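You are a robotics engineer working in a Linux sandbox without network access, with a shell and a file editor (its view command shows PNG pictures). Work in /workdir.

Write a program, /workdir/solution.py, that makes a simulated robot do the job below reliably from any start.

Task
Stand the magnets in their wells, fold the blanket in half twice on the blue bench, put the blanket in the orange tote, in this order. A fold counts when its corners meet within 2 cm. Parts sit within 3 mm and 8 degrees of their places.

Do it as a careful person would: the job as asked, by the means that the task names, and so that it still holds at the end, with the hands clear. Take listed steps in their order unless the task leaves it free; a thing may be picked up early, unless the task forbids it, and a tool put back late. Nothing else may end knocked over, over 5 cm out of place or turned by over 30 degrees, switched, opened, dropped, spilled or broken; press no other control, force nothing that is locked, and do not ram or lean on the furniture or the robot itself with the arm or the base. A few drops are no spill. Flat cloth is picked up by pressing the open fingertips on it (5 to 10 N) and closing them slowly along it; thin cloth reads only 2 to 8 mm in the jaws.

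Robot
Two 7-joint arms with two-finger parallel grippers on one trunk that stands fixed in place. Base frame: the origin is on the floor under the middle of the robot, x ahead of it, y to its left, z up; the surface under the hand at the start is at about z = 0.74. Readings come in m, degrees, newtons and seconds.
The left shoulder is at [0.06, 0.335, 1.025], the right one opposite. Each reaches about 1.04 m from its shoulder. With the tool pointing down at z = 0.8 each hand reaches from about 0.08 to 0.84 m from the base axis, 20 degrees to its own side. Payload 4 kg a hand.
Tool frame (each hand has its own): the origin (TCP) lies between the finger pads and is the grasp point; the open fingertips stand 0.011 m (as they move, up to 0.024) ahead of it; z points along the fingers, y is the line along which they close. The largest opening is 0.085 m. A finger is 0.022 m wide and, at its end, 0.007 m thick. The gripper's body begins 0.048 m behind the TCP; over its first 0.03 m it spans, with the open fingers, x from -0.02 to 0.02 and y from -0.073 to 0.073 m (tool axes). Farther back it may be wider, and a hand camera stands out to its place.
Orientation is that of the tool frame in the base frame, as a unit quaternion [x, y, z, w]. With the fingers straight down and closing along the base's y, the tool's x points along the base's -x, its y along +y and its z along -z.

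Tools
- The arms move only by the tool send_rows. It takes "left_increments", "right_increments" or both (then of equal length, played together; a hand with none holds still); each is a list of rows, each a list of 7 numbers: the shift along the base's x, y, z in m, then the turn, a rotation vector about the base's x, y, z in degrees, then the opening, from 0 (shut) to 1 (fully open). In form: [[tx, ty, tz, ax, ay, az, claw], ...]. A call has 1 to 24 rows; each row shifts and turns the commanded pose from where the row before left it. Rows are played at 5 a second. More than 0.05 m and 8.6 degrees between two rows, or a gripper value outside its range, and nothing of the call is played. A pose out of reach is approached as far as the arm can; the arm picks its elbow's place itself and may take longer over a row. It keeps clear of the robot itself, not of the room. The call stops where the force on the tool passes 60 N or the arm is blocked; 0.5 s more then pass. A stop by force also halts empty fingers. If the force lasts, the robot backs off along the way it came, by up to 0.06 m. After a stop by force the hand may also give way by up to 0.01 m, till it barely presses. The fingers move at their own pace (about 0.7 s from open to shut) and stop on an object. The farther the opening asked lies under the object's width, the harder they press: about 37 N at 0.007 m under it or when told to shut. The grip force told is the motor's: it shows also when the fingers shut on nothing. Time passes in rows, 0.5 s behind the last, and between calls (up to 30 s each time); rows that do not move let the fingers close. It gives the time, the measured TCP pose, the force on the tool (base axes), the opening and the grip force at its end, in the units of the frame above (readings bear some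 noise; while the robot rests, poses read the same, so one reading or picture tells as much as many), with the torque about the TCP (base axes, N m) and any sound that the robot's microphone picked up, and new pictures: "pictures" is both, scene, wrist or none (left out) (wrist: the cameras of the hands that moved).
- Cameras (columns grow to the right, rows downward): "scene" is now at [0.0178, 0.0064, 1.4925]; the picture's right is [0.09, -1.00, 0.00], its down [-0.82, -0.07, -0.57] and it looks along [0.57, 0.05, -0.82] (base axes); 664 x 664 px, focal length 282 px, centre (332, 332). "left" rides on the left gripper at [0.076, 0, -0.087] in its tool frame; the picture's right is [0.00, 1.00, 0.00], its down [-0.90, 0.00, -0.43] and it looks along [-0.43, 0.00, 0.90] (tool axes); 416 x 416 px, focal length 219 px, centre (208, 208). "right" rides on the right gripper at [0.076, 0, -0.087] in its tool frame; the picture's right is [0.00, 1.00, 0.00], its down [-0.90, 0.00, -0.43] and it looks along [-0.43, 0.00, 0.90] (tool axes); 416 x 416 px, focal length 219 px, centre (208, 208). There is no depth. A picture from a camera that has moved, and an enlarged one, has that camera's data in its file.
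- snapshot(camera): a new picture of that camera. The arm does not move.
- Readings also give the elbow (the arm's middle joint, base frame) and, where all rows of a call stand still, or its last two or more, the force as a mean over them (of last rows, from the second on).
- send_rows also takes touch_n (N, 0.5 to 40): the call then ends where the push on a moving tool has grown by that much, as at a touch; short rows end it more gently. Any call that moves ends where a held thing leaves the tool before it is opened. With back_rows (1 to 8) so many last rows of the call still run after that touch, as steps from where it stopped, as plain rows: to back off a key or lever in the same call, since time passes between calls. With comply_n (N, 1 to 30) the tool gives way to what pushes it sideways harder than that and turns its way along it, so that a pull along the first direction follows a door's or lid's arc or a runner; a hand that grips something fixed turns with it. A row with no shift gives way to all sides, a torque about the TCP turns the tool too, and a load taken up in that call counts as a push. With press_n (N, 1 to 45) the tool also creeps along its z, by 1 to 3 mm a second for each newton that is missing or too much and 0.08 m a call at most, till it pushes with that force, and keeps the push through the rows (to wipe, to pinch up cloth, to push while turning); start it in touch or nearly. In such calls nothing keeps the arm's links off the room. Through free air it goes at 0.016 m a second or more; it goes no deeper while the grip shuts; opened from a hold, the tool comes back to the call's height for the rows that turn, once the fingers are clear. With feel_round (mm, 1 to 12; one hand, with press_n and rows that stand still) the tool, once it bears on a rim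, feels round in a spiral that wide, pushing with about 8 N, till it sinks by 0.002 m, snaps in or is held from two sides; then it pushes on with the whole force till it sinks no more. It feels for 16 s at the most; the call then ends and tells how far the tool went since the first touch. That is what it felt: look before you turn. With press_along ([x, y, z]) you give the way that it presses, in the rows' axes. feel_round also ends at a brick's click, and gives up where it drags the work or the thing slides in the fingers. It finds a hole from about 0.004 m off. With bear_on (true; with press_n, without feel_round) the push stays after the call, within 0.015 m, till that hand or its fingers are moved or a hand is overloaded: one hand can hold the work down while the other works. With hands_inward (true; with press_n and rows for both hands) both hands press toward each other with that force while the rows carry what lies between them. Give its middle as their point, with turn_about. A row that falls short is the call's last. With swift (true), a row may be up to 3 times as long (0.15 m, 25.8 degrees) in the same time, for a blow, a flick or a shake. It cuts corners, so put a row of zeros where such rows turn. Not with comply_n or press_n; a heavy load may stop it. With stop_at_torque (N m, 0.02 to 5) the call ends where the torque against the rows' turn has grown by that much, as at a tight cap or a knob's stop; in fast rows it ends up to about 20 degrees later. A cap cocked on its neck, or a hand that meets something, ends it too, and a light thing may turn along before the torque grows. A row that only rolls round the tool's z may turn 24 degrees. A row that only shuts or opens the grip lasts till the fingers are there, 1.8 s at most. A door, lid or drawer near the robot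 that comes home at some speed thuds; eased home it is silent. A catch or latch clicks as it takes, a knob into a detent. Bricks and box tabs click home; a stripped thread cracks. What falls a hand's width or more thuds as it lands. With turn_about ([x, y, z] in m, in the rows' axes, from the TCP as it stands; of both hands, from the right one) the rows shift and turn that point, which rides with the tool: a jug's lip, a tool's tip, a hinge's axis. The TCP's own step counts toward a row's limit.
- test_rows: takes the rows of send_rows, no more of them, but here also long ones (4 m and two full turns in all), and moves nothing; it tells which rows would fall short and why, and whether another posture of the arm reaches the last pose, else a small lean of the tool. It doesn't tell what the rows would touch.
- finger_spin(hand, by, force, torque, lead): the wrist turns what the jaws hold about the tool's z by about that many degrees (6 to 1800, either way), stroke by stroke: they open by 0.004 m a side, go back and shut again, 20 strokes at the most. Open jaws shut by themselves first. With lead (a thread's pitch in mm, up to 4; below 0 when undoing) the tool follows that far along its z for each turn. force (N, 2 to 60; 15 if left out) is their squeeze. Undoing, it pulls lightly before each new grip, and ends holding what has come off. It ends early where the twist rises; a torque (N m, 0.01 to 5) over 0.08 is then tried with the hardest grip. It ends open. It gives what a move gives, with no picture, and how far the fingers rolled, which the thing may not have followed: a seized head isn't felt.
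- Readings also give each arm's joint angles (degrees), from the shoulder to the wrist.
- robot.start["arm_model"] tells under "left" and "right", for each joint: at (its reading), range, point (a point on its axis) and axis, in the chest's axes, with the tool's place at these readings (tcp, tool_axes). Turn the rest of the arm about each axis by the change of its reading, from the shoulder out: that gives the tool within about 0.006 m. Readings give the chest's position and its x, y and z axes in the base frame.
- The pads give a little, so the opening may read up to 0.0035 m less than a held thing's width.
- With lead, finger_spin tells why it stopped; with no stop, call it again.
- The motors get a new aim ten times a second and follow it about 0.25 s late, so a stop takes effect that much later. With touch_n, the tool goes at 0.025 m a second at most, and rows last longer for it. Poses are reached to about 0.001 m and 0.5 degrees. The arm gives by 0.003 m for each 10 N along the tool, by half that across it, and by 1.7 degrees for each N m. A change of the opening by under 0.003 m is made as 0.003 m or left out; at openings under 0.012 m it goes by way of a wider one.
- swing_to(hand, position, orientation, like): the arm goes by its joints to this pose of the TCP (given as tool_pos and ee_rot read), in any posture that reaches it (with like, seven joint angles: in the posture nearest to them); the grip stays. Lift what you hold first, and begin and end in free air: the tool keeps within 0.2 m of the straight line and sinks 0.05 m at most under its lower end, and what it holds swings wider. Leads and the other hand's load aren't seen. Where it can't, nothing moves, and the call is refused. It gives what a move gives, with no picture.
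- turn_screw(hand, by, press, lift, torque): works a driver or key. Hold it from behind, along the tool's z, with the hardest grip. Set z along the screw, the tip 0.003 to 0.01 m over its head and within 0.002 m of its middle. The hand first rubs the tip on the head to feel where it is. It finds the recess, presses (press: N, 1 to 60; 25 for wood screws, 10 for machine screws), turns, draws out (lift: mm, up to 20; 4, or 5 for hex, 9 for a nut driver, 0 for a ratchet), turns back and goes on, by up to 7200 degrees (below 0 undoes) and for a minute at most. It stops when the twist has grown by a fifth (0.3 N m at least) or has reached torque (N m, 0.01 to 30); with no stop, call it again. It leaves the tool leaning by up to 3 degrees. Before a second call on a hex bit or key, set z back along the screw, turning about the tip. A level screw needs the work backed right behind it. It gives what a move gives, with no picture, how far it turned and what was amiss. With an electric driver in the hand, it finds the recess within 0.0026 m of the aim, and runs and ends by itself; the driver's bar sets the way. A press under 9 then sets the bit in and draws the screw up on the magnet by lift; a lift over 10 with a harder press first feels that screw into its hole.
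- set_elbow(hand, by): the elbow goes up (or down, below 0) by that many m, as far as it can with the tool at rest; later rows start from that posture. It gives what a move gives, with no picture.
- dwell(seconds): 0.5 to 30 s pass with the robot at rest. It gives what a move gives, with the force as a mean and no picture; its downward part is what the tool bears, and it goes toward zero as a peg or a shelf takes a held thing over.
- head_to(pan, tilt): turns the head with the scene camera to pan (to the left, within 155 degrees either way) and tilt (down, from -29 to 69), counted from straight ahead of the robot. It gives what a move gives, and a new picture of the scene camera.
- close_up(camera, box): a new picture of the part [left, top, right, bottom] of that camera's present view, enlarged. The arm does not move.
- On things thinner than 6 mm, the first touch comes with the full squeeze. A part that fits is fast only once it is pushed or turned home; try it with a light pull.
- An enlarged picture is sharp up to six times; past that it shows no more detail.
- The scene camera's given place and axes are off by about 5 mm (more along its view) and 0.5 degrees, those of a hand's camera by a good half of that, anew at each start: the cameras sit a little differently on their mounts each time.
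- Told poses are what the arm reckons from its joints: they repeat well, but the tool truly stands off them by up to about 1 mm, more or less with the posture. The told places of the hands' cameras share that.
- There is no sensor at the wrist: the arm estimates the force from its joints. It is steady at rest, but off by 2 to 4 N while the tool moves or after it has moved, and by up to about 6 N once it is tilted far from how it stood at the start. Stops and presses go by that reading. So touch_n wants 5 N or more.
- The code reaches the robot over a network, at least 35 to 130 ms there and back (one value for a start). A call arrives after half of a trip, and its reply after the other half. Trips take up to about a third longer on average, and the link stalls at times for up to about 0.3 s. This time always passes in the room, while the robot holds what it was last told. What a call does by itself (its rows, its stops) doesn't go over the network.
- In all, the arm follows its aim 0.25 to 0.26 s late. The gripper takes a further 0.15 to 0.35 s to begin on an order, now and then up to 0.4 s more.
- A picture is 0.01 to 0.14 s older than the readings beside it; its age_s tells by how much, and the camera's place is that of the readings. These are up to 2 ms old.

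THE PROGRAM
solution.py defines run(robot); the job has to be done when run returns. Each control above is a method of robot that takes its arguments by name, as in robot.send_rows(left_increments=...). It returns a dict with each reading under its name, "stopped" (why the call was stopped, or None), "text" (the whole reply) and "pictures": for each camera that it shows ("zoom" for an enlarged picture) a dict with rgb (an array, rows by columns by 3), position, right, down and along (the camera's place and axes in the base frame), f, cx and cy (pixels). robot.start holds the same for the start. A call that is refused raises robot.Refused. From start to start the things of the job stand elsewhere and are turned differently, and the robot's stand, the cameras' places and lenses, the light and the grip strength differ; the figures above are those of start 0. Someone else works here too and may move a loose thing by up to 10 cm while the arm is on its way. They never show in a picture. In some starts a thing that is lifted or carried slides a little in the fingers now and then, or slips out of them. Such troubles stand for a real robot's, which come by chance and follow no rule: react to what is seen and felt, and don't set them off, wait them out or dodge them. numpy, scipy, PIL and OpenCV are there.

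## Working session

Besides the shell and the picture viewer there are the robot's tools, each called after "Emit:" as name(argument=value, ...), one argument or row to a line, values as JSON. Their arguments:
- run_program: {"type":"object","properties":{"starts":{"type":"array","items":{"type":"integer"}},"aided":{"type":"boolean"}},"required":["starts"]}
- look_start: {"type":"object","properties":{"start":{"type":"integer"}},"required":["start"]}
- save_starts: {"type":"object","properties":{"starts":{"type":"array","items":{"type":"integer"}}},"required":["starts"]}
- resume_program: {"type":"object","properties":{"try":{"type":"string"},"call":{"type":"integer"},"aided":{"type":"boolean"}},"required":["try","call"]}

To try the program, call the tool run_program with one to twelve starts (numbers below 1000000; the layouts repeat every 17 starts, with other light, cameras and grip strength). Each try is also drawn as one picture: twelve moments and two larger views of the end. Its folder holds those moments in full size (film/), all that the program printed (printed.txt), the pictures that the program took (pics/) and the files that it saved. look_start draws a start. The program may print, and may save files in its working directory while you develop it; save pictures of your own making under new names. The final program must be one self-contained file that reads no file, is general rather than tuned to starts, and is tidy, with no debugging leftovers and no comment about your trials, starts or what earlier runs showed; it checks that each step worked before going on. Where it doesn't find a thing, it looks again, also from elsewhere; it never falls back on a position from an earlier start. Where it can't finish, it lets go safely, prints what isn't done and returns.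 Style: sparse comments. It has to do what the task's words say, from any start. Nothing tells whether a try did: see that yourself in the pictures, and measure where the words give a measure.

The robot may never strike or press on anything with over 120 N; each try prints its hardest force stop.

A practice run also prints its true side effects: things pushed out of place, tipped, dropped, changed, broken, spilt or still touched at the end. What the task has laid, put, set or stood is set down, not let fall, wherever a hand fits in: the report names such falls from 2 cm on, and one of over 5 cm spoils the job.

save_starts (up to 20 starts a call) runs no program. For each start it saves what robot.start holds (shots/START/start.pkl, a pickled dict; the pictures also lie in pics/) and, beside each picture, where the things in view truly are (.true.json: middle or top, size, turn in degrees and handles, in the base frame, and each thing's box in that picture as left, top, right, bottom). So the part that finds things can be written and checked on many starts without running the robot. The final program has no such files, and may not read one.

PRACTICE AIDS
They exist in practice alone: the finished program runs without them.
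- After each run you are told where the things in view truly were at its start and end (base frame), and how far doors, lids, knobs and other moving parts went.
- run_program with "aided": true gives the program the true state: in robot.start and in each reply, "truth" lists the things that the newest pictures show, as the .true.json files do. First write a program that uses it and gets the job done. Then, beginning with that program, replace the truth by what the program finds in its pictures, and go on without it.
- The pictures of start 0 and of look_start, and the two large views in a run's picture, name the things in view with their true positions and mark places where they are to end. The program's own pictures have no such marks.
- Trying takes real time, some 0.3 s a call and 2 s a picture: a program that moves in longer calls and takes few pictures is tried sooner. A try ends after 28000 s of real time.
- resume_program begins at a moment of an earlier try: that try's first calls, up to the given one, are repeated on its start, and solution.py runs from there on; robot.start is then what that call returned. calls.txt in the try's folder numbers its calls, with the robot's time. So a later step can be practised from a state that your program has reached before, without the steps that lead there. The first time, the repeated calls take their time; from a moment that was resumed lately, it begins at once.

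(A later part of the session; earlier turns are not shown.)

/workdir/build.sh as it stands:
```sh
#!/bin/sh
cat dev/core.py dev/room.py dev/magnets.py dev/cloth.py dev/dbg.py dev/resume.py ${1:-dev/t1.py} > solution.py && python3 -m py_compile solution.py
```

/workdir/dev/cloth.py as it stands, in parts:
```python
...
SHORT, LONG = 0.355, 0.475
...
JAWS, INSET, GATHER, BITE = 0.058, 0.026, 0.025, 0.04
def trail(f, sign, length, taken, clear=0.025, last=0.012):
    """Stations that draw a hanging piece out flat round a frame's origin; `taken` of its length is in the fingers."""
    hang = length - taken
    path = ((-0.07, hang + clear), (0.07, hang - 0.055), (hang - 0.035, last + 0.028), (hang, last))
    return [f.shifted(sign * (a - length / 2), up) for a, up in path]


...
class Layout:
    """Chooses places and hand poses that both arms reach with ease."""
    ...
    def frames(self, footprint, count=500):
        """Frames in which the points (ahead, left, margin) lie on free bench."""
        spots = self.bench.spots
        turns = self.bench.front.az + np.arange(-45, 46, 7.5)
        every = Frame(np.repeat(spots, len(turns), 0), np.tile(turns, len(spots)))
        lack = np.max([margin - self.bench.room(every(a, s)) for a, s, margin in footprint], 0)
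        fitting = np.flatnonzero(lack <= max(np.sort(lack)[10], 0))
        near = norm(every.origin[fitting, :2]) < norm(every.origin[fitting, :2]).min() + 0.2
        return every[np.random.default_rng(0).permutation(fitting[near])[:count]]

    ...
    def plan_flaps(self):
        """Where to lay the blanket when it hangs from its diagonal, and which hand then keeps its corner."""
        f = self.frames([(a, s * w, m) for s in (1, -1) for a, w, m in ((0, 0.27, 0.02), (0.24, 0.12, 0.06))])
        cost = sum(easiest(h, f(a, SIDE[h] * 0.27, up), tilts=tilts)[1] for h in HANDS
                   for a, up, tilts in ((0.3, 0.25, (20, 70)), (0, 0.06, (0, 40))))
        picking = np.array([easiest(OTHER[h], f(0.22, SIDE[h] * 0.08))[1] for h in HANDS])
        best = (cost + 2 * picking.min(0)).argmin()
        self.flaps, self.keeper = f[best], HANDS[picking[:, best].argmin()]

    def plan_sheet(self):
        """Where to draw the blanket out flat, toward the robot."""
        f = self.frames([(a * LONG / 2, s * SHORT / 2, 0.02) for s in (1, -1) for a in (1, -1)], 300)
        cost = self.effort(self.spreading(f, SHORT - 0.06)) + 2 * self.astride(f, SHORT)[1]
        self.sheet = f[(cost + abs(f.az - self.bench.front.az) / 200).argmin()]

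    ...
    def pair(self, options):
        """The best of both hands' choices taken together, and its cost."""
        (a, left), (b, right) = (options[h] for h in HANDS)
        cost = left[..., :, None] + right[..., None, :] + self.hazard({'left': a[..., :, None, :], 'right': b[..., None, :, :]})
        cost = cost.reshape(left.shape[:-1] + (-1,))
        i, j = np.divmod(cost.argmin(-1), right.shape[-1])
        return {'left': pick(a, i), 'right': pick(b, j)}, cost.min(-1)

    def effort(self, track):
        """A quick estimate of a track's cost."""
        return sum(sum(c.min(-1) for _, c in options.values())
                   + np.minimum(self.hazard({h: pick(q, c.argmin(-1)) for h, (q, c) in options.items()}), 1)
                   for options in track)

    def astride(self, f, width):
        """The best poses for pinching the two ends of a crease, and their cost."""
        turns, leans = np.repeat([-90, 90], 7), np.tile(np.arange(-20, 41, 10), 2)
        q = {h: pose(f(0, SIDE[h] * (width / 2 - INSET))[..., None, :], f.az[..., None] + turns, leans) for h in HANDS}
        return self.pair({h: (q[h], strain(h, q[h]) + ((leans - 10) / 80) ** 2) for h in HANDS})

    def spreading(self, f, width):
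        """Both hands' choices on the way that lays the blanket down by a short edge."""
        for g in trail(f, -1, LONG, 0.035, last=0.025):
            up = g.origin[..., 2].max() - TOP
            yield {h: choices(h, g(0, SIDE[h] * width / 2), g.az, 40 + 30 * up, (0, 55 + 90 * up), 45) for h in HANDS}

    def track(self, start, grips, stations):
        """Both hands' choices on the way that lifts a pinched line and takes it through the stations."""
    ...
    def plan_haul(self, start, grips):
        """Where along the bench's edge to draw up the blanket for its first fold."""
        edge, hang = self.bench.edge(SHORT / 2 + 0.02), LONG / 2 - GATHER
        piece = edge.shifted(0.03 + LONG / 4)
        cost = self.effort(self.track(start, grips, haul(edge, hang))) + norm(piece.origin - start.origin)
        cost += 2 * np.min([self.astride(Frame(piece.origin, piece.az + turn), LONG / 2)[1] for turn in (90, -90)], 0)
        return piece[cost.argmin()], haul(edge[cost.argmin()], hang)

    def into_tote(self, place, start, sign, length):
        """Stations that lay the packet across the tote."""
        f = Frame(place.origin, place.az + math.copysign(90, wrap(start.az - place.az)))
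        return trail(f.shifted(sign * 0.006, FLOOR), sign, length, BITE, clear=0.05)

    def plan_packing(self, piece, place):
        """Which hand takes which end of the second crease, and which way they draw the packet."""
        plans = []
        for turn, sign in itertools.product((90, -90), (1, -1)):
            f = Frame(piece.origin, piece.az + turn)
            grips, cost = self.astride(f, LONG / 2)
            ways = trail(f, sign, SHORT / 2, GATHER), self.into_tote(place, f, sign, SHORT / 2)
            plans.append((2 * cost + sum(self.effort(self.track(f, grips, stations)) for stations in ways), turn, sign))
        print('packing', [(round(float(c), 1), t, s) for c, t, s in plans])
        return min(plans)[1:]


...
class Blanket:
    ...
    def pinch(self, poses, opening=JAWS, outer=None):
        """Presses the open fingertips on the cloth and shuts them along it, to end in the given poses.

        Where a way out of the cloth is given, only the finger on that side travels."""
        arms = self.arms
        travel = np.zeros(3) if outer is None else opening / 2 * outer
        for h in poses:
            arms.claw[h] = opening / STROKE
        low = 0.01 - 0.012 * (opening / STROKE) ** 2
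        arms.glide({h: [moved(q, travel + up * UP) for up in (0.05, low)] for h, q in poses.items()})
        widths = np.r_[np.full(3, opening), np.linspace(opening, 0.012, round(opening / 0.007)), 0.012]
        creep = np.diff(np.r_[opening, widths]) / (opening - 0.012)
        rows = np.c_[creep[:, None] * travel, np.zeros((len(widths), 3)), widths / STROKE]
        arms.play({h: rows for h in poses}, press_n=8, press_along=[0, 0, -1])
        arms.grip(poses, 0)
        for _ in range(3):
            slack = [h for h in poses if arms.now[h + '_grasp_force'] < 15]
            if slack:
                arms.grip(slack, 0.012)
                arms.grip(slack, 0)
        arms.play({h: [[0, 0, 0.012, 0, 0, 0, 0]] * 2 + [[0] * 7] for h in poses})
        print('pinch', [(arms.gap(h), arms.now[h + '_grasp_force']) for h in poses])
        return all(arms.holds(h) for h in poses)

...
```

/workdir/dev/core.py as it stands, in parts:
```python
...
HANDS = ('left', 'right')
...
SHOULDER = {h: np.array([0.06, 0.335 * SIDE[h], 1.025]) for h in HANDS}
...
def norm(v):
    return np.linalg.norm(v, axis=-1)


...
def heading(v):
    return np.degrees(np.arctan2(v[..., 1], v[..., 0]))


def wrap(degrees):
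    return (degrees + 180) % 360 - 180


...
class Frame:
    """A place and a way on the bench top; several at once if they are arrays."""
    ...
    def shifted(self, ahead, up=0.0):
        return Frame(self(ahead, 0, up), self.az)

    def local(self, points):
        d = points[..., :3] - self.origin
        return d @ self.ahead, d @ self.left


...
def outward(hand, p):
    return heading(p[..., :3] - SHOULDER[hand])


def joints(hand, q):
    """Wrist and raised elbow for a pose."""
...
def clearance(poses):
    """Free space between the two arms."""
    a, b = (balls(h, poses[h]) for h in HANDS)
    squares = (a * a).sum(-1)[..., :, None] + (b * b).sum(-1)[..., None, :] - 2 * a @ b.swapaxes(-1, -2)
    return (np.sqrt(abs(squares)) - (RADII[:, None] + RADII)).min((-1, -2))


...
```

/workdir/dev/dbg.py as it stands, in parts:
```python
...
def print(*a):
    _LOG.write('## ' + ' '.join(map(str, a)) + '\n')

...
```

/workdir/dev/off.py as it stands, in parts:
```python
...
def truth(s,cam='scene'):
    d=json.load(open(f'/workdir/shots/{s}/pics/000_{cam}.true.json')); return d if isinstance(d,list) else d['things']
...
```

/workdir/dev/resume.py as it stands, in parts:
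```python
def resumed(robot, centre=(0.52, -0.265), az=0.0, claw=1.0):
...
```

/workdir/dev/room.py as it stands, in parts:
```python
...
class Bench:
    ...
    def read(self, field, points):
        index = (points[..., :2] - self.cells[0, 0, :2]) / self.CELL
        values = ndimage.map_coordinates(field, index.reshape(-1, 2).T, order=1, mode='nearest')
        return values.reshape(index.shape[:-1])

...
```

```bash
cd /workdir && python3 - <<'EOF'
s=open('dev/cloth.py').read()
s=s.replace("travel = np.zeros(3) if outer is None else opening / 2 * outer","travel = np.zeros(3) if outer is None else (opening - 0.012) / 2 * outer")
open('dev/cloth.py','w').write(s)
EOF
cat > dev/chk_plan.py <<'EOF'
exec(open('/workdir/dev/off.py').read()); exec(open('/workdir/dev/resume.py').read())
np.set_printoptions(precision=2,suppress=True,linewidth=200,legacy='1.25')
class R: start={}
def show(name,tr):
    print('  ',name,'clr',np.array([clearance(p) for p in tr]))
    for h in HANDS: print('      ',h[0],' '.join('%.2f(%d,%d,%d)'%(norm(joints(h,p[h])[0]-SHOULDER[h]),wrap(p[h][3]-outward(h,joints(h,p[h])[0])),p[h][4],p[h][5]) for p in tr))
for s in map(int,sys.argv[1:] or [0,2,3,4,5,1,7,9,14,15]):
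    T={t['name']:t for t in truth(s)}['tote']
    _,bench=resumed(R,T['centre'][:2],wrap(T['yaw']+90.0)); t=time.time(); tote=bench.tote
    L=Layout(bench); uv=lambda f: (np.array(tote.local(f.origin)), float(wrap(f.az-tote.az)))
    print('=====',s,'axis',np.array(tote.local(L.axis)),'flaps',uv(L.flaps),L.keeper,'sheet',uv(L.sheet),'%.1fs'%(time.time()-t))
    go=lambda tr:[L.pair(o)[0] for o in tr]
    show('spread',go(L.spreading(L.sheet,0.29)))
    gr=L.astride(L.sheet,SHORT)[0]; piece,st=L.plan_haul(L.sheet,gr)
    show('fold1 %s'%(uv(piece),),[gr]+go(L.track(L.sheet,gr,st)))
    place=tote.shifted(0.0275)
    turn,sign=L.plan_packing(piece,place); f=Frame(piece.origin,piece.az+turn); gr=L.astride(f,LONG/2)[0]
    show('fold2',[gr]+go(L.track(f,gr,trail(f,sign,SHORT/2,GATHER))))
    f=f.shifted(sign*0.05); gr=L.astride(f,LONG/2)[0]
    show('tote',[gr]+go(L.track(f,gr,L.into_tote(place,f,sign,SHORT/2)))); print('   %.1fs'%(time.time()-t))
EOF
python3 dev/chk_plan.py
```

```text
===== 0 axis [0.04 0.31] flaps (array([-0.14,  0.42]), -7.5) right sheet (array([0.07, 0.34]), -7.5) 0.8s
   spread clr [0.19 0.17 0.19 0.18]
       l 0.67(-10,80,0) 0.62(-12,55,0) 0.42(-85,40,0) 0.39(-88,40,0)
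       r 0.69(0,85,0) 0.64(-29,65,0) 0.52(-70,40,0) 0.51(-74,40,0)
   fold1 (array([-0.06,  0.32]), 0.0) clr [0.15 0.15 0.15 0.15 0.15 0.12 0.15 0.15]
       l 0.64(84,10,0) 0.65(84,10,0) 0.66(86,10,0) 0.54(90,10,0) 0.43(96,10,0) 0.40(95,10,-15) 0.38(95,10,0) 0.60(93,10,0)
       r 0.64(59,30,0) 0.64(59,30,0) 0.65(59,30,0) 0.55(58,30,0) 0.46(54,30,0) 0.42(48,20,0) 0.43(59,30,0) 0.63(69,30,0)
packing [(19.4, 90, 1), (22.7, 90, -1), (12.0, -90, 1), (10.0, -90, -1)]
   fold2 clr [0.06 0.06 0.06 0.05 0.06 0.05 0.05 0.06]
       l 0.55(13,10,0) 0.57(14,10,0) 0.61(16,10,0) 0.63(22,10,0) 0.65(28,10,0) 0.57(15,10,0) 0.54(1,10,15) 0.54(7,10,0)
       r 0.57(-70,40,0) 0.51(-67,40,-15) 0.51(-66,40,-15) 0.51(-66,40,0) 0.45(-63,40,0) 0.54(-73,50,0) 0.60(-71,40,0) 0.57(-70,40,-15)
   tote clr [0.05 0.06 0.06 0.05 0.05 0.05 0.05 0.03]
       l 0.54(8,10,0) 0.57(11,10,0) 0.63(18,10,0) 0.66(30,20,15) 0.69(33,20,45) 0.65(28,20,30) 0.67(31,20,15) 0.65(29,20,15)
       r 0.62(-71,40,0) 0.54(-68,40,-15) 0.50(-63,40,-15) 0.41(-48,40,0) 0.39(-11,30,0) 0.40(-32,30,0) 0.42(-47,40,15) 0.43(-39,30,0)
   1.4s
===== 2 axis [0.04 0.27] flaps (array([-0.17,  0.42]), 0.0) right sheet (array([0.07, 0.28]), -7.5) 0.5s
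   spread clr [0.19 0.17 0.2  0.19]
       l 0.67(-9,80,0) 0.62(-11,55,0) 0.41(-83,40,0) 0.39(-87,40,0)
       r 0.69(1,85,0) 0.64(-28,65,0) 0.51(-70,40,0) 0.50(-74,40,0)
   fold1 (array([-0.06,  0.32]), 0.0) clr [0.17 0.17 0.17 0.17 0.17 0.15 0.15 0.15]
       l 0.64(84,10,0) 0.65(85,10,0) 0.66(85,10,0) 0.54(87,10,0) 0.43(87,10,0) 0.40(88,10,-15) 0.38(87,10,0) 0.60(88,10,0)
       r 0.61(64,40,0) 0.61(64,40,0) 0.61(63,40,0) 0.53(60,40,0) 0.44(54,40,0) 0.41(48,30,0) 0.46(53,30,0) 0.65(65,30,0)
packing [(30.8, 90, 1), (32.4, 90, -1), (12.5, -90, 1), (10.8, -90, -1)]
   fold2 clr [0.05 0.06 0.06 0.06 0.06 0.06 0.06 0.06]
       l 0.54(8,10,0) 0.56(9,10,0) 0.60(11,10,0) 0.61(18,10,0) 0.62(24,10,0) 0.56(10,10,0) 0.54(5,10,0) 0.54(1,10,0)
       r 0.62(-71,40,0) 0.55(-69,40,-15) 0.55(-68,40,-15) 0.50(-65,40,-15) 0.49(-66,40,0) 0.54(-69,40,-15) 0.59(-70,40,-15) 0.62(-71,40,-15)
   tote clr [0.04 0.05 0.05 0.05 0.03 0.05 0.05 0.05]
       l 0.48(3,20,0) 0.50(6,20,0) 0.57(15,20,0) 0.63(26,20,15) 0.67(38,30,30) 0.66(30,20,15) 0.64(27,20,15) 0.66(31,20,0)
       r 0.67(-73,40,0) 0.59(-70,40,-15) 0.54(-65,40,-15) 0.45(-53,40,0) 0.40(-19,30,0) 0.43(-49,40,15) 0.45(-51,40,15) 0.43(-49,40,0)
   1.1s
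===== 3 axis [0.04 0.27] flaps (array([-0.14,  0.42]), -7.5) right sheet (array([0.07, 0.33]), -7.5) 0.7s
   spread clr [0.19 0.17 0.15 0.15]
       l 0.67(-4,80,0) 0.62(-5,55,0) 0.41(-7,15,0) 0.37(-26,15,0)
       r 0.68(5,80,0) 0.63(-23,60,0) 0.47(-64,35,0) 0.51(-87,40,0)
   fold1 (array([-0.06,  0.32]), 0.0) clr [0.12 0.12 0.15 0.12 0.12 0.12 0.12 0.12]
       l 0.65(89,10,0) 0.66(90,10,0) 0.58(92,10,15) 0.55(97,10,0) 0.44(105,10,0) 0.33(105,10,0) 0.39(103,10,0) 0.60(98,10,0)
       r 0.64(61,20,0) 0.65(61,20,0) 0.63(65,30,0) 0.57(58,20,0) 0.47(54,20,0) 0.39(54,20,0) 0.44(58,20,0) 0.64(69,20,0)
packing [(16.6, 90, 1), (18.9, 90, -1), (10.7, -90, 1), (8.6, -90, -1)]
   fold2 clr [0.06 0.06 0.06 0.06 0.06 0.06 0.06 0.06]
       l 0.56(18,10,0) 0.58(19,10,0) 0.62(21,10,0) 0.65(27,10,0) 0.63(25,10,15) 0.59(20,10,0) 0.56(15,10,0) 0.55(12,10,0)
       r 0.53(-68,40,0) 0.52(-68,40,0) 0.50(-71,50,0) 0.47(-64,40,0) 0.41(-59,40,0) 0.51(-67,40,0) 0.55(-69,40,0) 0.59(-70,40,0)
   tote clr [0.06 0.06 0.07 0.06 0.04 0.05 0.05 0.03]
       l 0.55(13,10,0) 0.58(16,10,0) 0.65(23,10,0) 0.64(28,20,30) 0.69(41,30,45) 0.67(32,20,30) 0.65(29,20,30) 0.67(32,20,15)
       r 0.57(-70,40,0) 0.54(-73,50,0) 0.49(-68,50,0) 0.38(-42,40,0) 0.38(-3,30,0) 0.37(-25,30,0) 0.38(-30,30,0) 0.40(-34,30,0)
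   1.2s
===== 4 axis [-0.07  0.51] flaps (array([0.  , 0.13]), 45.0) left sheet (array([0.1, 0.4]), 22.5) 0.5s
   spread clr [0.17 0.18 0.15 0.14]
       l 0.88(0,95,0) 0.74(2,90,0) 0.59(32,35,0) 0.58(54,40,0)
       r 0.64(-1,75,0) 0.60(-1,50,0) 0.36(-2,15,0) 0.35(-20,10,0)
   fold1 (array([-0.06,  0.32]), 0.0) clr [0.17 0.17 0.17 0.2  0.2  0.2  0.18 0.16]
       l 0.86(-83,40,0) 0.66(-79,30,-45) 0.65(-84,30,-45) 0.64(-100,40,-30) 0.62(-109,40,-15) 0.64(-107,40,0) 0.64(-107,40,-15) 0.68(-97,20,-45)
       r 0.60(-96,10,0) 0.61(-98,10,0) 0.61(-103,10,0) 0.48(-111,0,0) 0.40(-123,0,15) 0.34(-115,0,30) 0.36(-125,10,15) 0.45(-109,0,0)
packing [(13.2, 90, 1), (8.3, 90, -1), (636.6, -90, 1), (775.2, -90, -1)]
   fold2 clr [0.07 0.07 0.07 0.07 0.07 0.07 0.07 0.07]
       l 0.57(17,30,0) 0.58(16,30,0) 0.60(14,30,0) 0.59(8,30,0) 0.57(1,30,0) 0.57(15,30,0) 0.58(20,30,0) 0.59(23,30,0)
       r 0.57(-31,-10,0) 0.59(-32,-10,0) 0.63(-34,-10,0) 0.62(-32,-10,-15) 0.64(-37,-10,-15) 0.59(-33,-10,0) 0.56(-29,-10,0) 0.54(-26,-10,0)
   tote clr [0.07 0.07 0.06 0.1  0.06 0.04 0.09 0.08]
       l 0.59(22,30,0) 0.60(22,30,0) 0.65(23,30,0) 0.62(22,40,15) 0.66(25,40,15) 0.68(31,40,30) 0.68(29,40,45) 0.70(32,40,45)
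       r 0.54(-27,-10,0) 0.56(-26,-10,0) 0.60(-24,-10,0) 0.62(-18,-10,0) 0.63(-13,-10,0) 0.53(10,0,-15) 0.58(4,-10,0) 0.58(7,-10,0)
   1.0s
===== 5 axis [0.12 0.33] flaps (array([-0.06,  0.42]), -7.5) right sheet (array([0.07, 0.33]), -7.5) 0.7s
   spread clr [0.17 0.15 0.14 0.14]
       l 0.66(4,75,0) 0.61(5,50,0) 0.37(8,15,0) 0.36(8,10,0)
       r 0.65(-9,70,0) 0.63(-36,50,0) 0.41(-83,40,0) 0.39(-88,40,0)
   fold1 (array([-0.06,  0.4 ]), 0.0) clr [0.14 0.14 0.14 0.14 0.14 0.14 0.14 0.14]
       l 0.61(-91,10,0) 0.62(-90,10,0) 0.63(-90,10,0) 0.51(-89,10,0) 0.39(-92,10,0) 0.35(-91,10,15) 0.41(-91,10,15) 0.55(-90,10,0)
       r 0.59(63,10,0) 0.60(63,10,0) 0.62(61,10,0) 0.54(55,10,0) 0.47(44,10,0) 0.38(44,10,0) 0.42(50,10,0) 0.60(64,10,0)
packing [(16.3, 90, 1), (16.1, 90, -1), (14.0, -90, 1), (13.2, -90, -1)]
   fold2 clr [0.07 0.07 0.06 0.05 0.05 0.05 0.06 0.05]
       l 0.63(18,-10,0) 0.63(11,-10,15) 0.64(23,0,0) 0.63(21,0,15) 0.64(26,0,15) 0.65(20,-10,0) 0.63(15,-10,0) 0.56(14,0,0)
       r 0.51(-68,30,0) 0.51(-67,30,0) 0.49(-72,40,0) 0.47(-63,30,0) 0.41(-58,30,0) 0.50(-67,30,0) 0.52(-74,40,0) 0.57(-70,30,0)
   tote clr [0.06 0.05 0.06 0.05 0.04 0.05 0.04 0.03]
       l 0.51(17,10,0) 0.54(20,10,0) 0.62(28,10,0) 0.63(36,20,30) 0.69(47,30,60) 0.65(37,20,45) 0.67(39,20,30) 0.70(41,20,15)
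       r 0.54(-74,40,0) 0.52(-73,40,0) 0.47(-68,40,0) 0.36(-33,30,0) 0.35(16,30,0) 0.35(4,20,-15) 0.34(-1,20,-15) 0.34(-7,20,-15)
   1.2s
===== 1 axis [0.16 0.33] flaps (array([-0.02,  0.42]), -7.5) right sheet (array([0.07, 0.31]), -7.5) 0.5s
   spread clr [0.17 0.15 0.07 0.14]
       l 0.63(7,70,0) 0.57(8,50,0) 0.35(75,25,0) 0.35(12,5,0)
       r 0.63(-9,65,0) 0.58(-37,50,0) 0.37(-89,40,0) 0.37(-97,45,0)
   fold1 (array([-0.06,  0.35]), 0.0) clr [0.14 0.14 0.14 0.14 0.14 0.09 0.14 0.14]
       l 0.57(-89,10,0) 0.57(-88,10,0) 0.59(-87,10,0) 0.47(-83,10,0) 0.36(-79,10,0) 0.32(-71,0,15) 0.36(-83,10,15) 0.50(-85,10,0)
       r 0.53(63,10,0) 0.55(63,10,0) 0.57(61,10,0) 0.49(56,10,0) 0.42(44,10,0) 0.35(38,0,0) 0.35(52,10,0) 0.54(66,10,0)
packing [(13.6, 90, 1), (13.0, 90, -1), (11.0, -90, 1), (11.7, -90, -1)]
   fold2 clr [0.07 0.07 0.06 0.07 0.05 0.06 0.07 0.07]
       l 0.61(24,-10,0) 0.62(23,-10,0) 0.64(21,-10,0) 0.62(15,-10,0) 0.59(0,-10,15) 0.61(22,-10,0) 0.62(26,-10,0) 0.63(29,-10,0)
       r 0.44(-71,30,0) 0.46(-71,30,0) 0.49(-78,40,0) 0.50(-72,30,-15) 0.55(-74,30,-15) 0.47(-72,30,0) 0.42(-70,30,0) 0.38(-68,30,0)
   tote clr [0.07 0.07 0.05 0.06 0.05 0.04 0.06 0.03]
       l 0.63(28,-10,0) 0.65(29,-10,0) 0.62(25,0,15) 0.62(31,10,15) 0.62(28,10,30) 0.68(39,10,30) 0.65(36,10,45) 0.68(46,20,30)
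       r 0.40(-69,30,0) 0.41(-68,30,0) 0.43(-65,30,0) 0.37(-62,40,0) 0.37(-44,30,0) 0.36(0,10,-15) 0.35(5,10,-15) 0.35(11,10,-15)
   1.0s
===== 7 axis [0.15 0.48] flaps (array([-0.02,  0.42]), 0.0) left sheet (array([0.07, 0.43]), 7.5) 0.7s
   spread clr [0.17 0.15 0.07 0.14]
       l 0.63(8,65,0) 0.58(36,50,0) 0.36(88,40,0) 0.36(97,45,0)
       r 0.64(-8,70,0) 0.58(-9,50,0) 0.36(-76,25,0) 0.35(-14,5,0)
   fold1 (array([-0.06,  0.43]), 0.0) clr [0.14 0.14 0.14 0.14 0.14 0.11 0.12 0.14]
       l 0.53(-64,10,0) 0.54(-64,10,0) 0.57(-63,10,0) 0.48(-60,10,0) 0.40(-52,10,0) 0.34(-61,10,15) 0.36(-51,0,0) 0.52(-71,10,0)
       r 0.57(88,10,0) 0.58(87,10,0) 0.59(85,10,0) 0.48(78,10,0) 0.37(66,10,0) 0.34(63,0,-15) 0.37(75,10,-15) 0.50(79,10,0)
packing [(28.5, 90, 1), (9.6, 90, -1), (73.5, -90, 1), (166.0, -90, -1)]
   fold2 clr [0.07 0.07 0.07 0.05 0.05 0.07 0.07 0.07]
       l 0.40(69,30,0) 0.40(68,30,0) 0.39(74,40,0) 0.37(63,30,0) 0.36(63,30,-15) 0.39(68,30,0) 0.42(70,30,0) 0.46(72,30,0)
       r 0.63(-28,-10,0) 0.65(-29,-10,0) 0.64(-34,0,0) 0.63(-32,0,-15) 0.65(-37,0,-15) 0.65(-30,-10,0) 0.62(-26,-10,0) 0.60(-23,-10,0)
   tote clr [0.07 0.07 0.06 0.05 0.07 0.05 0.08 0.07]
       l 0.44(71,30,0) 0.47(71,30,0) 0.54(71,30,0) 0.56(68,30,15) 0.57(65,30,30) 0.69(65,20,30) 0.66(69,30,45) 0.69(66,20,45)
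       r 0.61(-24,-10,0) 0.62(-23,-10,0) 0.63(-11,-10,-15) 0.61(-11,0,0) 0.63(-2,0,0) 0.61(11,0,0) 0.61(14,0,0) 0.61(17,0,0)
   1.2s
===== 9 axis [0.21 0.51] flaps (array([0.01, 0.42]), 0.0) left sheet (array([0.1, 0.4]), 22.5) 0.5s
   spread clr [0.17 0.15 0.14 0.14]
       l 0.62(35,60,0) 0.60(65,50,0) 0.47(100,40,0) 0.48(101,35,0)
       r 0.64(13,70,0) 0.58(16,50,0) 0.37(95,40,0) 0.35(100,40,0)
   fold1 (array([-0.06,  0.37]), 0.0) clr [0.1  0.1  0.1  0.1  0.11 0.08 0.1  0.1 ]
       l 0.50(-36,10,0) 0.52(-36,10,0) 0.55(-37,10,0) 0.49(-36,10,0) 0.43(-30,10,0) 0.38(-25,0,0) 0.36(-39,10,0) 0.52(-58,10,0)
       r 0.56(-81,10,0) 0.57(-82,10,0) 0.58(-86,10,0) 0.46(-100,10,0) 0.34(-103,0,0) 0.34(-106,10,30) 0.33(-107,10,15) 0.46(-102,10,0)
packing [(67.5, 90, 1), (18.0, 90, -1), (125.3, -90, 1), (232.7, -90, -1)]
   fold2 clr [0.06 0.05 0.07 0.07 0.07 0.06 0.07 0.07]
       l 0.49(79,30,0) 0.49(79,30,0) 0.50(78,30,0) 0.44(76,30,0) 0.38(74,30,0) 0.48(79,30,0) 0.44(78,30,15) 0.48(79,30,15)
       r 0.54(-20,-10,0) 0.56(-21,-10,0) 0.60(-23,-10,0) 0.62(-29,-10,0) 0.65(-34,-10,0) 0.56(-22,-10,0) 0.53(-17,-10,0) 0.52(-14,-10,0)
   tote clr [0.05 0.06 0.05 0.06 0.05 0.05 0.05 0.06]
       l 0.53(85,40,0) 0.48(84,40,15) 0.53(83,40,15) 0.53(79,40,30) 0.60(72,30,30) 0.66(74,30,45) 0.69(75,30,45) 0.72(71,20,45)
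       r 0.41(-20,10,0) 0.44(-18,10,0) 0.49(-14,10,0) 0.51(-5,10,0) 0.53(13,10,-15) 0.46(21,20,0) 0.52(22,10,0) 0.53(26,10,0)
   1.0s
===== 14 axis [0.04 0.31] flaps (array([-0.12,  0.42]), -7.5) right sheet (array([0.06, 0.36]), 0.0) 0.6s
   spread clr [0.17 0.17 0.14 0.14]
       l 0.66(4,75,0) 0.62(5,50,0) 0.38(7,15,0) 0.36(8,10,0)
       r 0.70(-7,80,0) 0.62(-11,60,0) 0.46(-70,35,0) 0.44(-73,35,0)
   fold1 (array([-0.06,  0.33]), 0.0) clr [0.19 0.19 0.19 0.19 0.19 0.16 0.19 0.19]
       l 0.62(-91,10,0) 0.63(-91,10,0) 0.64(-90,10,0) 0.53(-89,10,0) 0.43(-88,10,0) 0.40(-88,10,15) 0.38(-88,10,0) 0.60(-88,10,0)
       r 0.63(75,30,0) 0.64(75,30,0) 0.64(74,30,0) 0.53(71,30,0) 0.42(66,30,0) 0.37(59,20,0) 0.39(70,30,0) 0.61(77,30,0)
packing [(10.6, 90, 1), (12.5, 90, -1), (10.5, -90, 1), (10.6, -90, -1)]
   fold2 clr [0.06 0.06 0.06 0.06 0.05 0.06 0.06 0.06]
       l 0.58(22,10,0) 0.59(21,10,0) 0.59(10,10,15) 0.60(13,10,0) 0.57(-2,10,15) 0.59(20,10,0) 0.59(24,10,0) 0.61(27,10,0)
       r 0.49(-66,40,0) 0.50(-67,40,0) 0.54(-68,40,0) 0.54(-68,40,-15) 0.61(-65,30,-15) 0.51(-67,40,0) 0.46(-65,40,0) 0.49(-67,40,15)
   tote clr [0.06 0.06 0.06 0.05 0.06 0.05 0.03 0.03]
       l 0.60(26,10,0) 0.62(27,10,0) 0.62(30,20,0) 0.64(26,20,15) 0.64(23,20,30) 0.69(33,20,30) 0.67(39,30,30) 0.69(41,30,30)
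       r 0.44(-64,40,0) 0.45(-63,40,0) 0.43(-65,50,0) 0.44(-52,40,0) 0.42(-44,40,0) 0.37(-22,30,0) 0.35(-16,30,0) 0.34(-11,30,0)
   1.1s
===== 15 axis [0.07 0.33] flaps (array([-0.12,  0.42]), -7.5) right sheet (array([0.06, 0.4 ]), 0.0) 0.5s
   spread clr [0.17 0.17 0.14 0.14]
       l 0.66(5,75,0) 0.62(5,50,0) 0.38(8,15,0) 0.37(8,10,0)
       r 0.69(-6,80,0) 0.62(-11,60,0) 0.46(-69,35,0) 0.44(-73,35,0)
   fold1 (array([-0.06,  0.4 ]), 0.0) clr [0.16 0.19 0.19 0.16 0.16 0.16 0.16 0.16]
       l 0.62(-90,10,0) 0.63(-90,10,0) 0.64(-90,10,0) 0.53(-91,10,0) 0.43(-91,10,0) 0.40(-91,10,15) 0.38(-91,10,0) 0.60(-90,10,0)
       r 0.65(71,20,0) 0.63(75,30,0) 0.64(74,30,0) 0.56(64,20,0) 0.47(56,20,0) 0.38(56,20,0) 0.43(61,20,0) 0.63(70,20,0)
packing [(15.5, 90, 1), (16.9, 90, -1), (12.4, -90, 1), (13.2, -90, -1)]
   fold2 clr [0.06 0.06 0.06 0.05 0.05 0.06 0.06 0.06]
       l 0.57(20,10,0) 0.58(19,10,0) 0.61(17,10,0) 0.59(11,10,0) 0.57(-4,10,15) 0.58(18,10,0) 0.59(23,10,0) 0.60(26,10,0)
       r 0.51(-67,40,0) 0.52(-68,40,0) 0.50(-66,40,-15) 0.56(-68,40,-15) 0.63(-66,30,-15) 0.53(-68,40,0) 0.48(-66,40,0) 0.51(-67,40,15)
   tote clr [0.06 0.06 0.06 0.05 0.06 0.05 0.05 0.01]
       l 0.59(25,10,0) 0.62(25,10,0) 0.62(30,20,0) 0.65(28,20,15) 0.66(27,20,30) 0.67(32,20,45) 0.69(35,20,45) 0.71(48,40,30)
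       r 0.46(-65,40,0) 0.46(-64,40,0) 0.44(-66,50,0) 0.43(-50,40,0) 0.39(-38,40,0) 0.35(-14,30,0) 0.39(4,20,-15) 0.39(9,20,-15)
   1.0s
```

```bash
cd /workdir && python3 - <<'EOF'
s=open('dev/cloth.py').read()
s=s.replace("""        turns = self.bench.front.az + np.arange(-45, 46, 7.5)
        every""","""        turns = self.bench.front.az + np.arange(-120, 121, 7.5)
        turns = turns[abs(wrap(turns - heading(self.bench.middle) / 2)) < 70]
        every""")
s=s.replace("""for a, w, m in ((0, 0.27, 0.02), (0.24, 0.12, 0.06))])""","""
                         for a, w, m in ((0, 0.27, 0.02), (0, 0.17, 0.02), (0, 0.06, 0.02), (0.24, 0.12, 0.06))])""").replace("for s in (1, -1) \n","for s in (1, -1)\n")
s=s.replace("""f = self.frames([(a * LONG / 2, s * SHORT / 2, 0.02) for s in (1, -1) for a in (1, -1)], 300)""",
"""f = self.frames([(a * LONG / 2, s * SHORT / 2, 0.02) for s in (1, 0, -1) for a in (1.2, 0.3, -0.3, -1)], 300)""")
s=s.replace("""sum(self.effort(self.track(f, grips, stations)) for stations in ways)""","""sum(self.pair(options)[1] for w in ways for options in self.track(f, grips, w))""")
open('dev/cloth.py','w').write(s)
EOF
python3 dev/chk_plan.py 4 9 7 15 1 0| grep -v '^   [0-9]'
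```

```text
===== 4 axis [-0.07  0.51] flaps (array([0.05, 0.18]), 60.0) left sheet (array([0.09, 0.37]), 75.0) 0.4s
   spread clr [0.16 0.2  0.05 0.04]
       l 0.67(25,75,0) 0.65(37,65,0) 0.66(67,60,0) 0.68(68,55,0)
       r 0.66(6,75,0) 0.62(36,60,0) 0.52(83,45,0) 0.48(66,35,0)
   fold1 (array([-0.06,  0.32]), 0.0) clr [0.13 0.16 0.16 0.16 0.18 0.16 0.16 0.12]
       l 0.65(-11,30,0) 0.60(-17,40,0) 0.62(-34,40,0) 0.64(-75,40,0) 0.61(-104,30,-15) 0.63(-103,30,0) 0.62(-103,30,-15) 0.67(-93,10,-45)
       r 0.62(-48,20,0) 0.62(-52,20,0) 0.62(-65,20,0) 0.51(-104,20,0) 0.40(-123,0,15) 0.37(-124,10,30) 0.36(-125,10,15) 0.47(-115,10,0)
packing [(16.1, 90, 1), (9.3, 90, -1), (655.4, -90, 1), (826.5, -90, -1)]
   fold2 clr [0.07 0.07 0.07 0.07 0.07 0.07 0.07 0.07]
       l 0.57(17,30,0) 0.58(16,30,0) 0.60(14,30,0) 0.59(8,30,0) 0.57(1,30,0) 0.57(15,30,0) 0.58(20,30,0) 0.59(23,30,0)
       r 0.57(-31,-10,0) 0.59(-32,-10,0) 0.63(-34,-10,0) 0.62(-32,-10,-15) 0.64(-37,-10,-15) 0.59(-33,-10,0) 0.56(-29,-10,0) 0.54(-26,-10,0)
   tote clr [0.07 0.07 0.06 0.1  0.06 0.04 0.09 0.08]
       l 0.59(22,30,0) 0.60(22,30,0) 0.65(23,30,0) 0.62(22,40,15) 0.66(25,40,15) 0.68(31,40,30) 0.68(29,40,45) 0.70(32,40,45)
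       r 0.54(-27,-10,0) 0.56(-26,-10,0) 0.60(-24,-10,0) 0.62(-18,-10,0) 0.63(-13,-10,0) 0.53(10,0,-15) 0.58(4,-10,0) 0.58(7,-10,0)
===== 9 axis [0.21 0.51] flaps (array([0.01, 0.42]), 0.0) left sheet (array([0.09, 0.45]), 7.5) 0.2s
   spread clr [0.17 0.15 0.14 0.14]
       l 0.63(12,60,0) 0.57(42,50,0) 0.38(95,40,0) 0.38(100,40,0)
       r 0.62(-5,65,0) 0.54(-6,50,0) 0.35(-9,5,0) 0.34(-9,0,0)
   fold1 (array([-0.06,  0.45]), 0.0) clr [0.11 0.11 0.11 0.11 0.11 0.08 0.09 0.11]
       l 0.54(-54,0,0) 0.56(-53,0,0) 0.58(-52,0,0) 0.50(-45,0,0) 0.42(-32,0,0) 0.36(-27,-10,0) 0.34(-41,0,0) 0.51(-60,0,0)
       r 0.53(91,10,0) 0.54(90,10,0) 0.55(88,10,0) 0.44(82,10,0) 0.34(69,10,0) 0.35(70,0,-30) 0.34(68,0,-15) 0.45(82,10,0)
packing [(62.3, 90, 1), (12.7, 90, -1), (113.7, -90, 1), (241.1, -90, -1)]
   fold2 clr [0.07 0.07 0.07 0.07 0.07 0.07 0.07 0.07]
       l 0.41(77,30,0) 0.41(77,30,0) 0.43(76,30,0) 0.38(73,30,0) 0.37(74,30,-15) 0.40(76,30,0) 0.44(78,30,0) 0.47(79,30,0)
       r 0.57(-28,-10,0) 0.59(-29,-10,0) 0.63(-31,-10,0) 0.62(-29,-10,-15) 0.64(-34,-10,-15) 0.59(-30,-10,0) 0.56(-25,-10,0) 0.54(-22,-10,0)
   tote clr [0.07 0.06 0.07 0.05 0.07 0.05 0.06 0.06]
       l 0.46(78,30,0) 0.48(78,30,0) 0.48(75,30,15) 0.60(69,20,15) 0.61(66,20,30) 0.66(69,20,45) 0.69(70,20,45) 0.72(71,20,45)
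       r 0.55(-23,-10,0) 0.56(-22,-10,0) 0.60(-18,-10,0) 0.60(1,-10,-15) 0.64(10,-10,-15) 0.62(15,-10,0) 0.63(18,-10,0) 0.64(21,-10,0)
===== 7 axis [0.15 0.48] flaps (array([-0.02,  0.42]), 0.0) left sheet (array([0.07, 0.43]), 7.5) 0.3s
   spread clr [0.17 0.15 0.07 0.14]
       l 0.63(8,65,0) 0.58(36,50,0) 0.36(88,40,0) 0.36(97,45,0)
       r 0.64(-8,70,0) 0.58(-9,50,0) 0.36(-76,25,0) 0.35(-14,5,0)
   fold1 (array([-0.06,  0.43]), 0.0) clr [0.14 0.14 0.14 0.14 0.14 0.11 0.12 0.14]
       l 0.53(-64,10,0) 0.54(-64,10,0) 0.57(-63,10,0) 0.48(-60,10,0) 0.40(-52,10,0) 0.34(-61,10,15) 0.36(-51,0,0) 0.52(-71,10,0)
       r 0.57(88,10,0) 0.58(87,10,0) 0.59(85,10,0) 0.48(78,10,0) 0.37(66,10,0) 0.34(63,0,-15) 0.37(75,10,-15) 0.50(79,10,0)
packing [(26.1, 90, 1), (7.0, 90, -1), (73.8, -90, 1), (174.4, -90, -1)]
   fold2 clr [0.07 0.07 0.07 0.05 0.05 0.07 0.07 0.07]
       l 0.40(69,30,0) 0.40(68,30,0) 0.39(74,40,0) 0.37(63,30,0) 0.36(63,30,-15) 0.39(68,30,0) 0.42(70,30,0) 0.46(72,30,0)
       r 0.63(-28,-10,0) 0.65(-29,-10,0) 0.64(-34,0,0) 0.63(-32,0,-15) 0.65(-37,0,-15) 0.65(-30,-10,0) 0.62(-26,-10,0) 0.60(-23,-10,0)
   tote clr [0.07 0.07 0.06 0.05 0.07 0.05 0.08 0.07]
       l 0.44(71,30,0) 0.47(71,30,0) 0.54(71,30,0) 0.56(68,30,15) 0.57(65,30,30) 0.69(65,20,30) 0.66(69,30,45) 0.69(66,20,45)
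       r 0.61(-24,-10,0) 0.62(-23,-10,0) 0.63(-11,-10,-15) 0.61(-11,0,0) 0.63(-2,0,0) 0.61(11,0,0) 0.61(14,0,0) 0.61(17,0,0)
===== 15 axis [0.07 0.33] flaps (array([-0.12,  0.42]), -7.5) right sheet (array([0.06, 0.4 ]), 0.0) 0.3s
   spread clr [0.17 0.17 0.14 0.14]
       l 0.66(5,75,0) 0.62(5,50,0) 0.38(8,15,0) 0.37(8,10,0)
       r 0.69(-6,80,0) 0.62(-11,60,0) 0.46(-69,35,0) 0.44(-73,35,0)
   fold1 (array([-0.06,  0.4 ]), 0.0) clr [0.16 0.19 0.19 0.16 0.16 0.16 0.16 0.16]
       l 0.62(-90,10,0) 0.63(-90,10,0) 0.64(-90,10,0) 0.53(-91,10,0) 0.43(-91,10,0) 0.40(-91,10,15) 0.38(-91,10,0) 0.60(-90,10,0)
       r 0.65(71,20,0) 0.63(75,30,0) 0.64(74,30,0) 0.56(64,20,0) 0.47(56,20,0) 0.38(56,20,0) 0.43(61,20,0) 0.63(70,20,0)
packing [(8.5, 90, 1), (9.0, 90, -1), (9.6, -90, 1), (12.9, -90, -1)]
   fold2 clr [0.03 0.05 0.05 0.05 0.05 0.05 0.05 0.04]
       l 0.31(39,30,0) 0.34(54,40,-15) 0.34(50,40,0) 0.39(56,40,0) 0.43(61,40,0) 0.35(56,40,-15) 0.36(57,40,-30) 0.35(8,10,15)
       r 0.67(-44,20,0) 0.62(-38,20,-15) 0.63(-36,20,-15) 0.65(-38,20,0) 0.61(-33,20,0) 0.62(-37,20,-15) 0.64(-41,20,-15) 0.65(-34,10,-30)
   tote clr [0.04 0.05 0.05 0.05 0.06 0.05 0.05 0.05]
       l 0.25(38,40,0) 0.37(57,40,-30) 0.39(52,40,0) 0.60(64,40,0) 0.64(63,40,45) 0.62(62,40,15) 0.64(64,40,0) 0.61(62,40,0)
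       r 0.67(-50,30,0) 0.64(-40,20,-15) 0.63(-32,20,-15) 0.58(-8,20,-15) 0.61(8,20,0) 0.58(-5,20,0) 0.58(-9,20,0) 0.58(-12,20,0)
===== 1 axis [0.16 0.33] flaps (array([-0.02,  0.42]), -7.5) right sheet (array([0.09, 0.33]), -7.5) 0.3s
   spread clr [0.17 0.15 0.07 0.14]
       l 0.64(5,70,0) 0.58(6,50,0) 0.35(71,25,0) 0.36(9,5,0)
       r 0.64(-10,65,0) 0.60(-38,50,0) 0.39(-87,40,0) 0.38(-92,40,0)
   fold1 (array([-0.06,  0.35]), 0.0) clr [0.14 0.14 0.14 0.14 0.14 0.09 0.14 0.14]
       l 0.58(-90,10,0) 0.59(-90,10,0) 0.59(-88,10,0) 0.48(-84,10,0) 0.36(-79,10,0) 0.32(-71,0,15) 0.36(-83,10,15) 0.50(-85,10,0)
       r 0.55(62,10,0) 0.57(62,10,0) 0.59(61,10,0) 0.50(55,10,0) 0.42(44,10,0) 0.35(38,0,0) 0.35(52,10,0) 0.54(66,10,0)
packing [(5.4, 90, 1), (5.9, 90, -1), (7.3, -90, 1), (9.5, -90, -1)]
   fold2 clr [0.05 0.05 0.05 0.07 0.07 0.05 0.05 0.05]
       l 0.29(60,30,0) 0.37(67,30,-15) 0.37(63,30,0) 0.39(75,40,0) 0.44(77,40,0) 0.38(67,30,-15) 0.33(64,30,-15) 0.36(67,30,-30)
       r 0.65(-40,0,0) 0.66(-39,0,0) 0.62(-31,0,-15) 0.64(-33,0,0) 0.60(-27,0,0) 0.65(-39,0,0) 0.62(-36,0,-15) 0.63(-38,0,-15)
   tote clr [0.02 0.05 0.05 0.05 0.06 0.06 0.05 0.05]
       l 0.28(46,20,0) 0.35(64,30,-15) 0.41(63,30,0) 0.54(67,30,15) 0.68(64,20,30) 0.59(67,30,15) 0.56(65,30,15) 0.59(67,30,0)
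       r 0.68(-43,0,0) 0.63(-35,0,-15) 0.63(-28,0,-15) 0.62(-14,0,0) 0.59(17,10,-15) 0.59(2,0,-15) 0.59(-8,0,0) 0.58(-3,0,-15)
===== 0 axis [0.04 0.31] flaps (array([-0.14,  0.42]), -7.5) right sheet (array([0.07, 0.34]), -7.5) 0.2s
   spread clr [0.19 0.17 0.19 0.18]
       l 0.67(-10,80,0) 0.62(-12,55,0) 0.42(-85,40,0) 0.39(-88,40,0)
       r 0.69(0,85,0) 0.64(-29,65,0) 0.52(-70,40,0) 0.51(-74,40,0)
   fold1 (array([-0.06,  0.32]), 0.0) clr [0.15 0.15 0.15 0.15 0.15 0.12 0.15 0.15]
       l 0.64(84,10,0) 0.65(84,10,0) 0.66(86,10,0) 0.54(90,10,0) 0.43(96,10,0) 0.40(95,10,-15) 0.38(95,10,0) 0.60(93,10,0)
       r 0.64(59,30,0) 0.64(59,30,0) 0.65(59,30,0) 0.55(58,30,0) 0.46(54,30,0) 0.42(48,20,0) 0.43(59,30,0) 0.63(69,30,0)
packing [(14.3, 90, 1), (17.1, 90, -1), (5.2, -90, 1), (5.7, -90, -1)]
   fold2 clr [0.06 0.06 0.05 0.04 0.05 0.06 0.06 0.06]
       l 0.55(13,10,0) 0.57(12,10,0) 0.59(10,10,0) 0.58(-5,10,15) 0.58(-3,10,0) 0.56(11,10,0) 0.56(16,10,0) 0.57(19,10,0)
       r 0.57(-70,40,0) 0.52(-68,40,-15) 0.56(-69,40,-15) 0.64(-66,30,-15) 0.62(-66,30,-30) 0.53(-68,40,-15) 0.55(-69,40,0) 0.51(-68,40,0)
   tote clr [0.06 0.06 0.06 0.06 0.05 0.05 0.05 0.05]
       l 0.56(18,10,0) 0.59(19,10,0) 0.61(12,10,15) 0.63(25,20,0) 0.64(20,20,15) 0.68(32,20,15) 0.65(28,20,30) 0.66(31,20,30)
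       r 0.53(-68,40,0) 0.53(-67,40,0) 0.54(-65,40,0) 0.49(-64,50,0) 0.49(-53,40,0) 0.41(-46,40,15) 0.39(-31,30,0) 0.37(-26,30,0)
```

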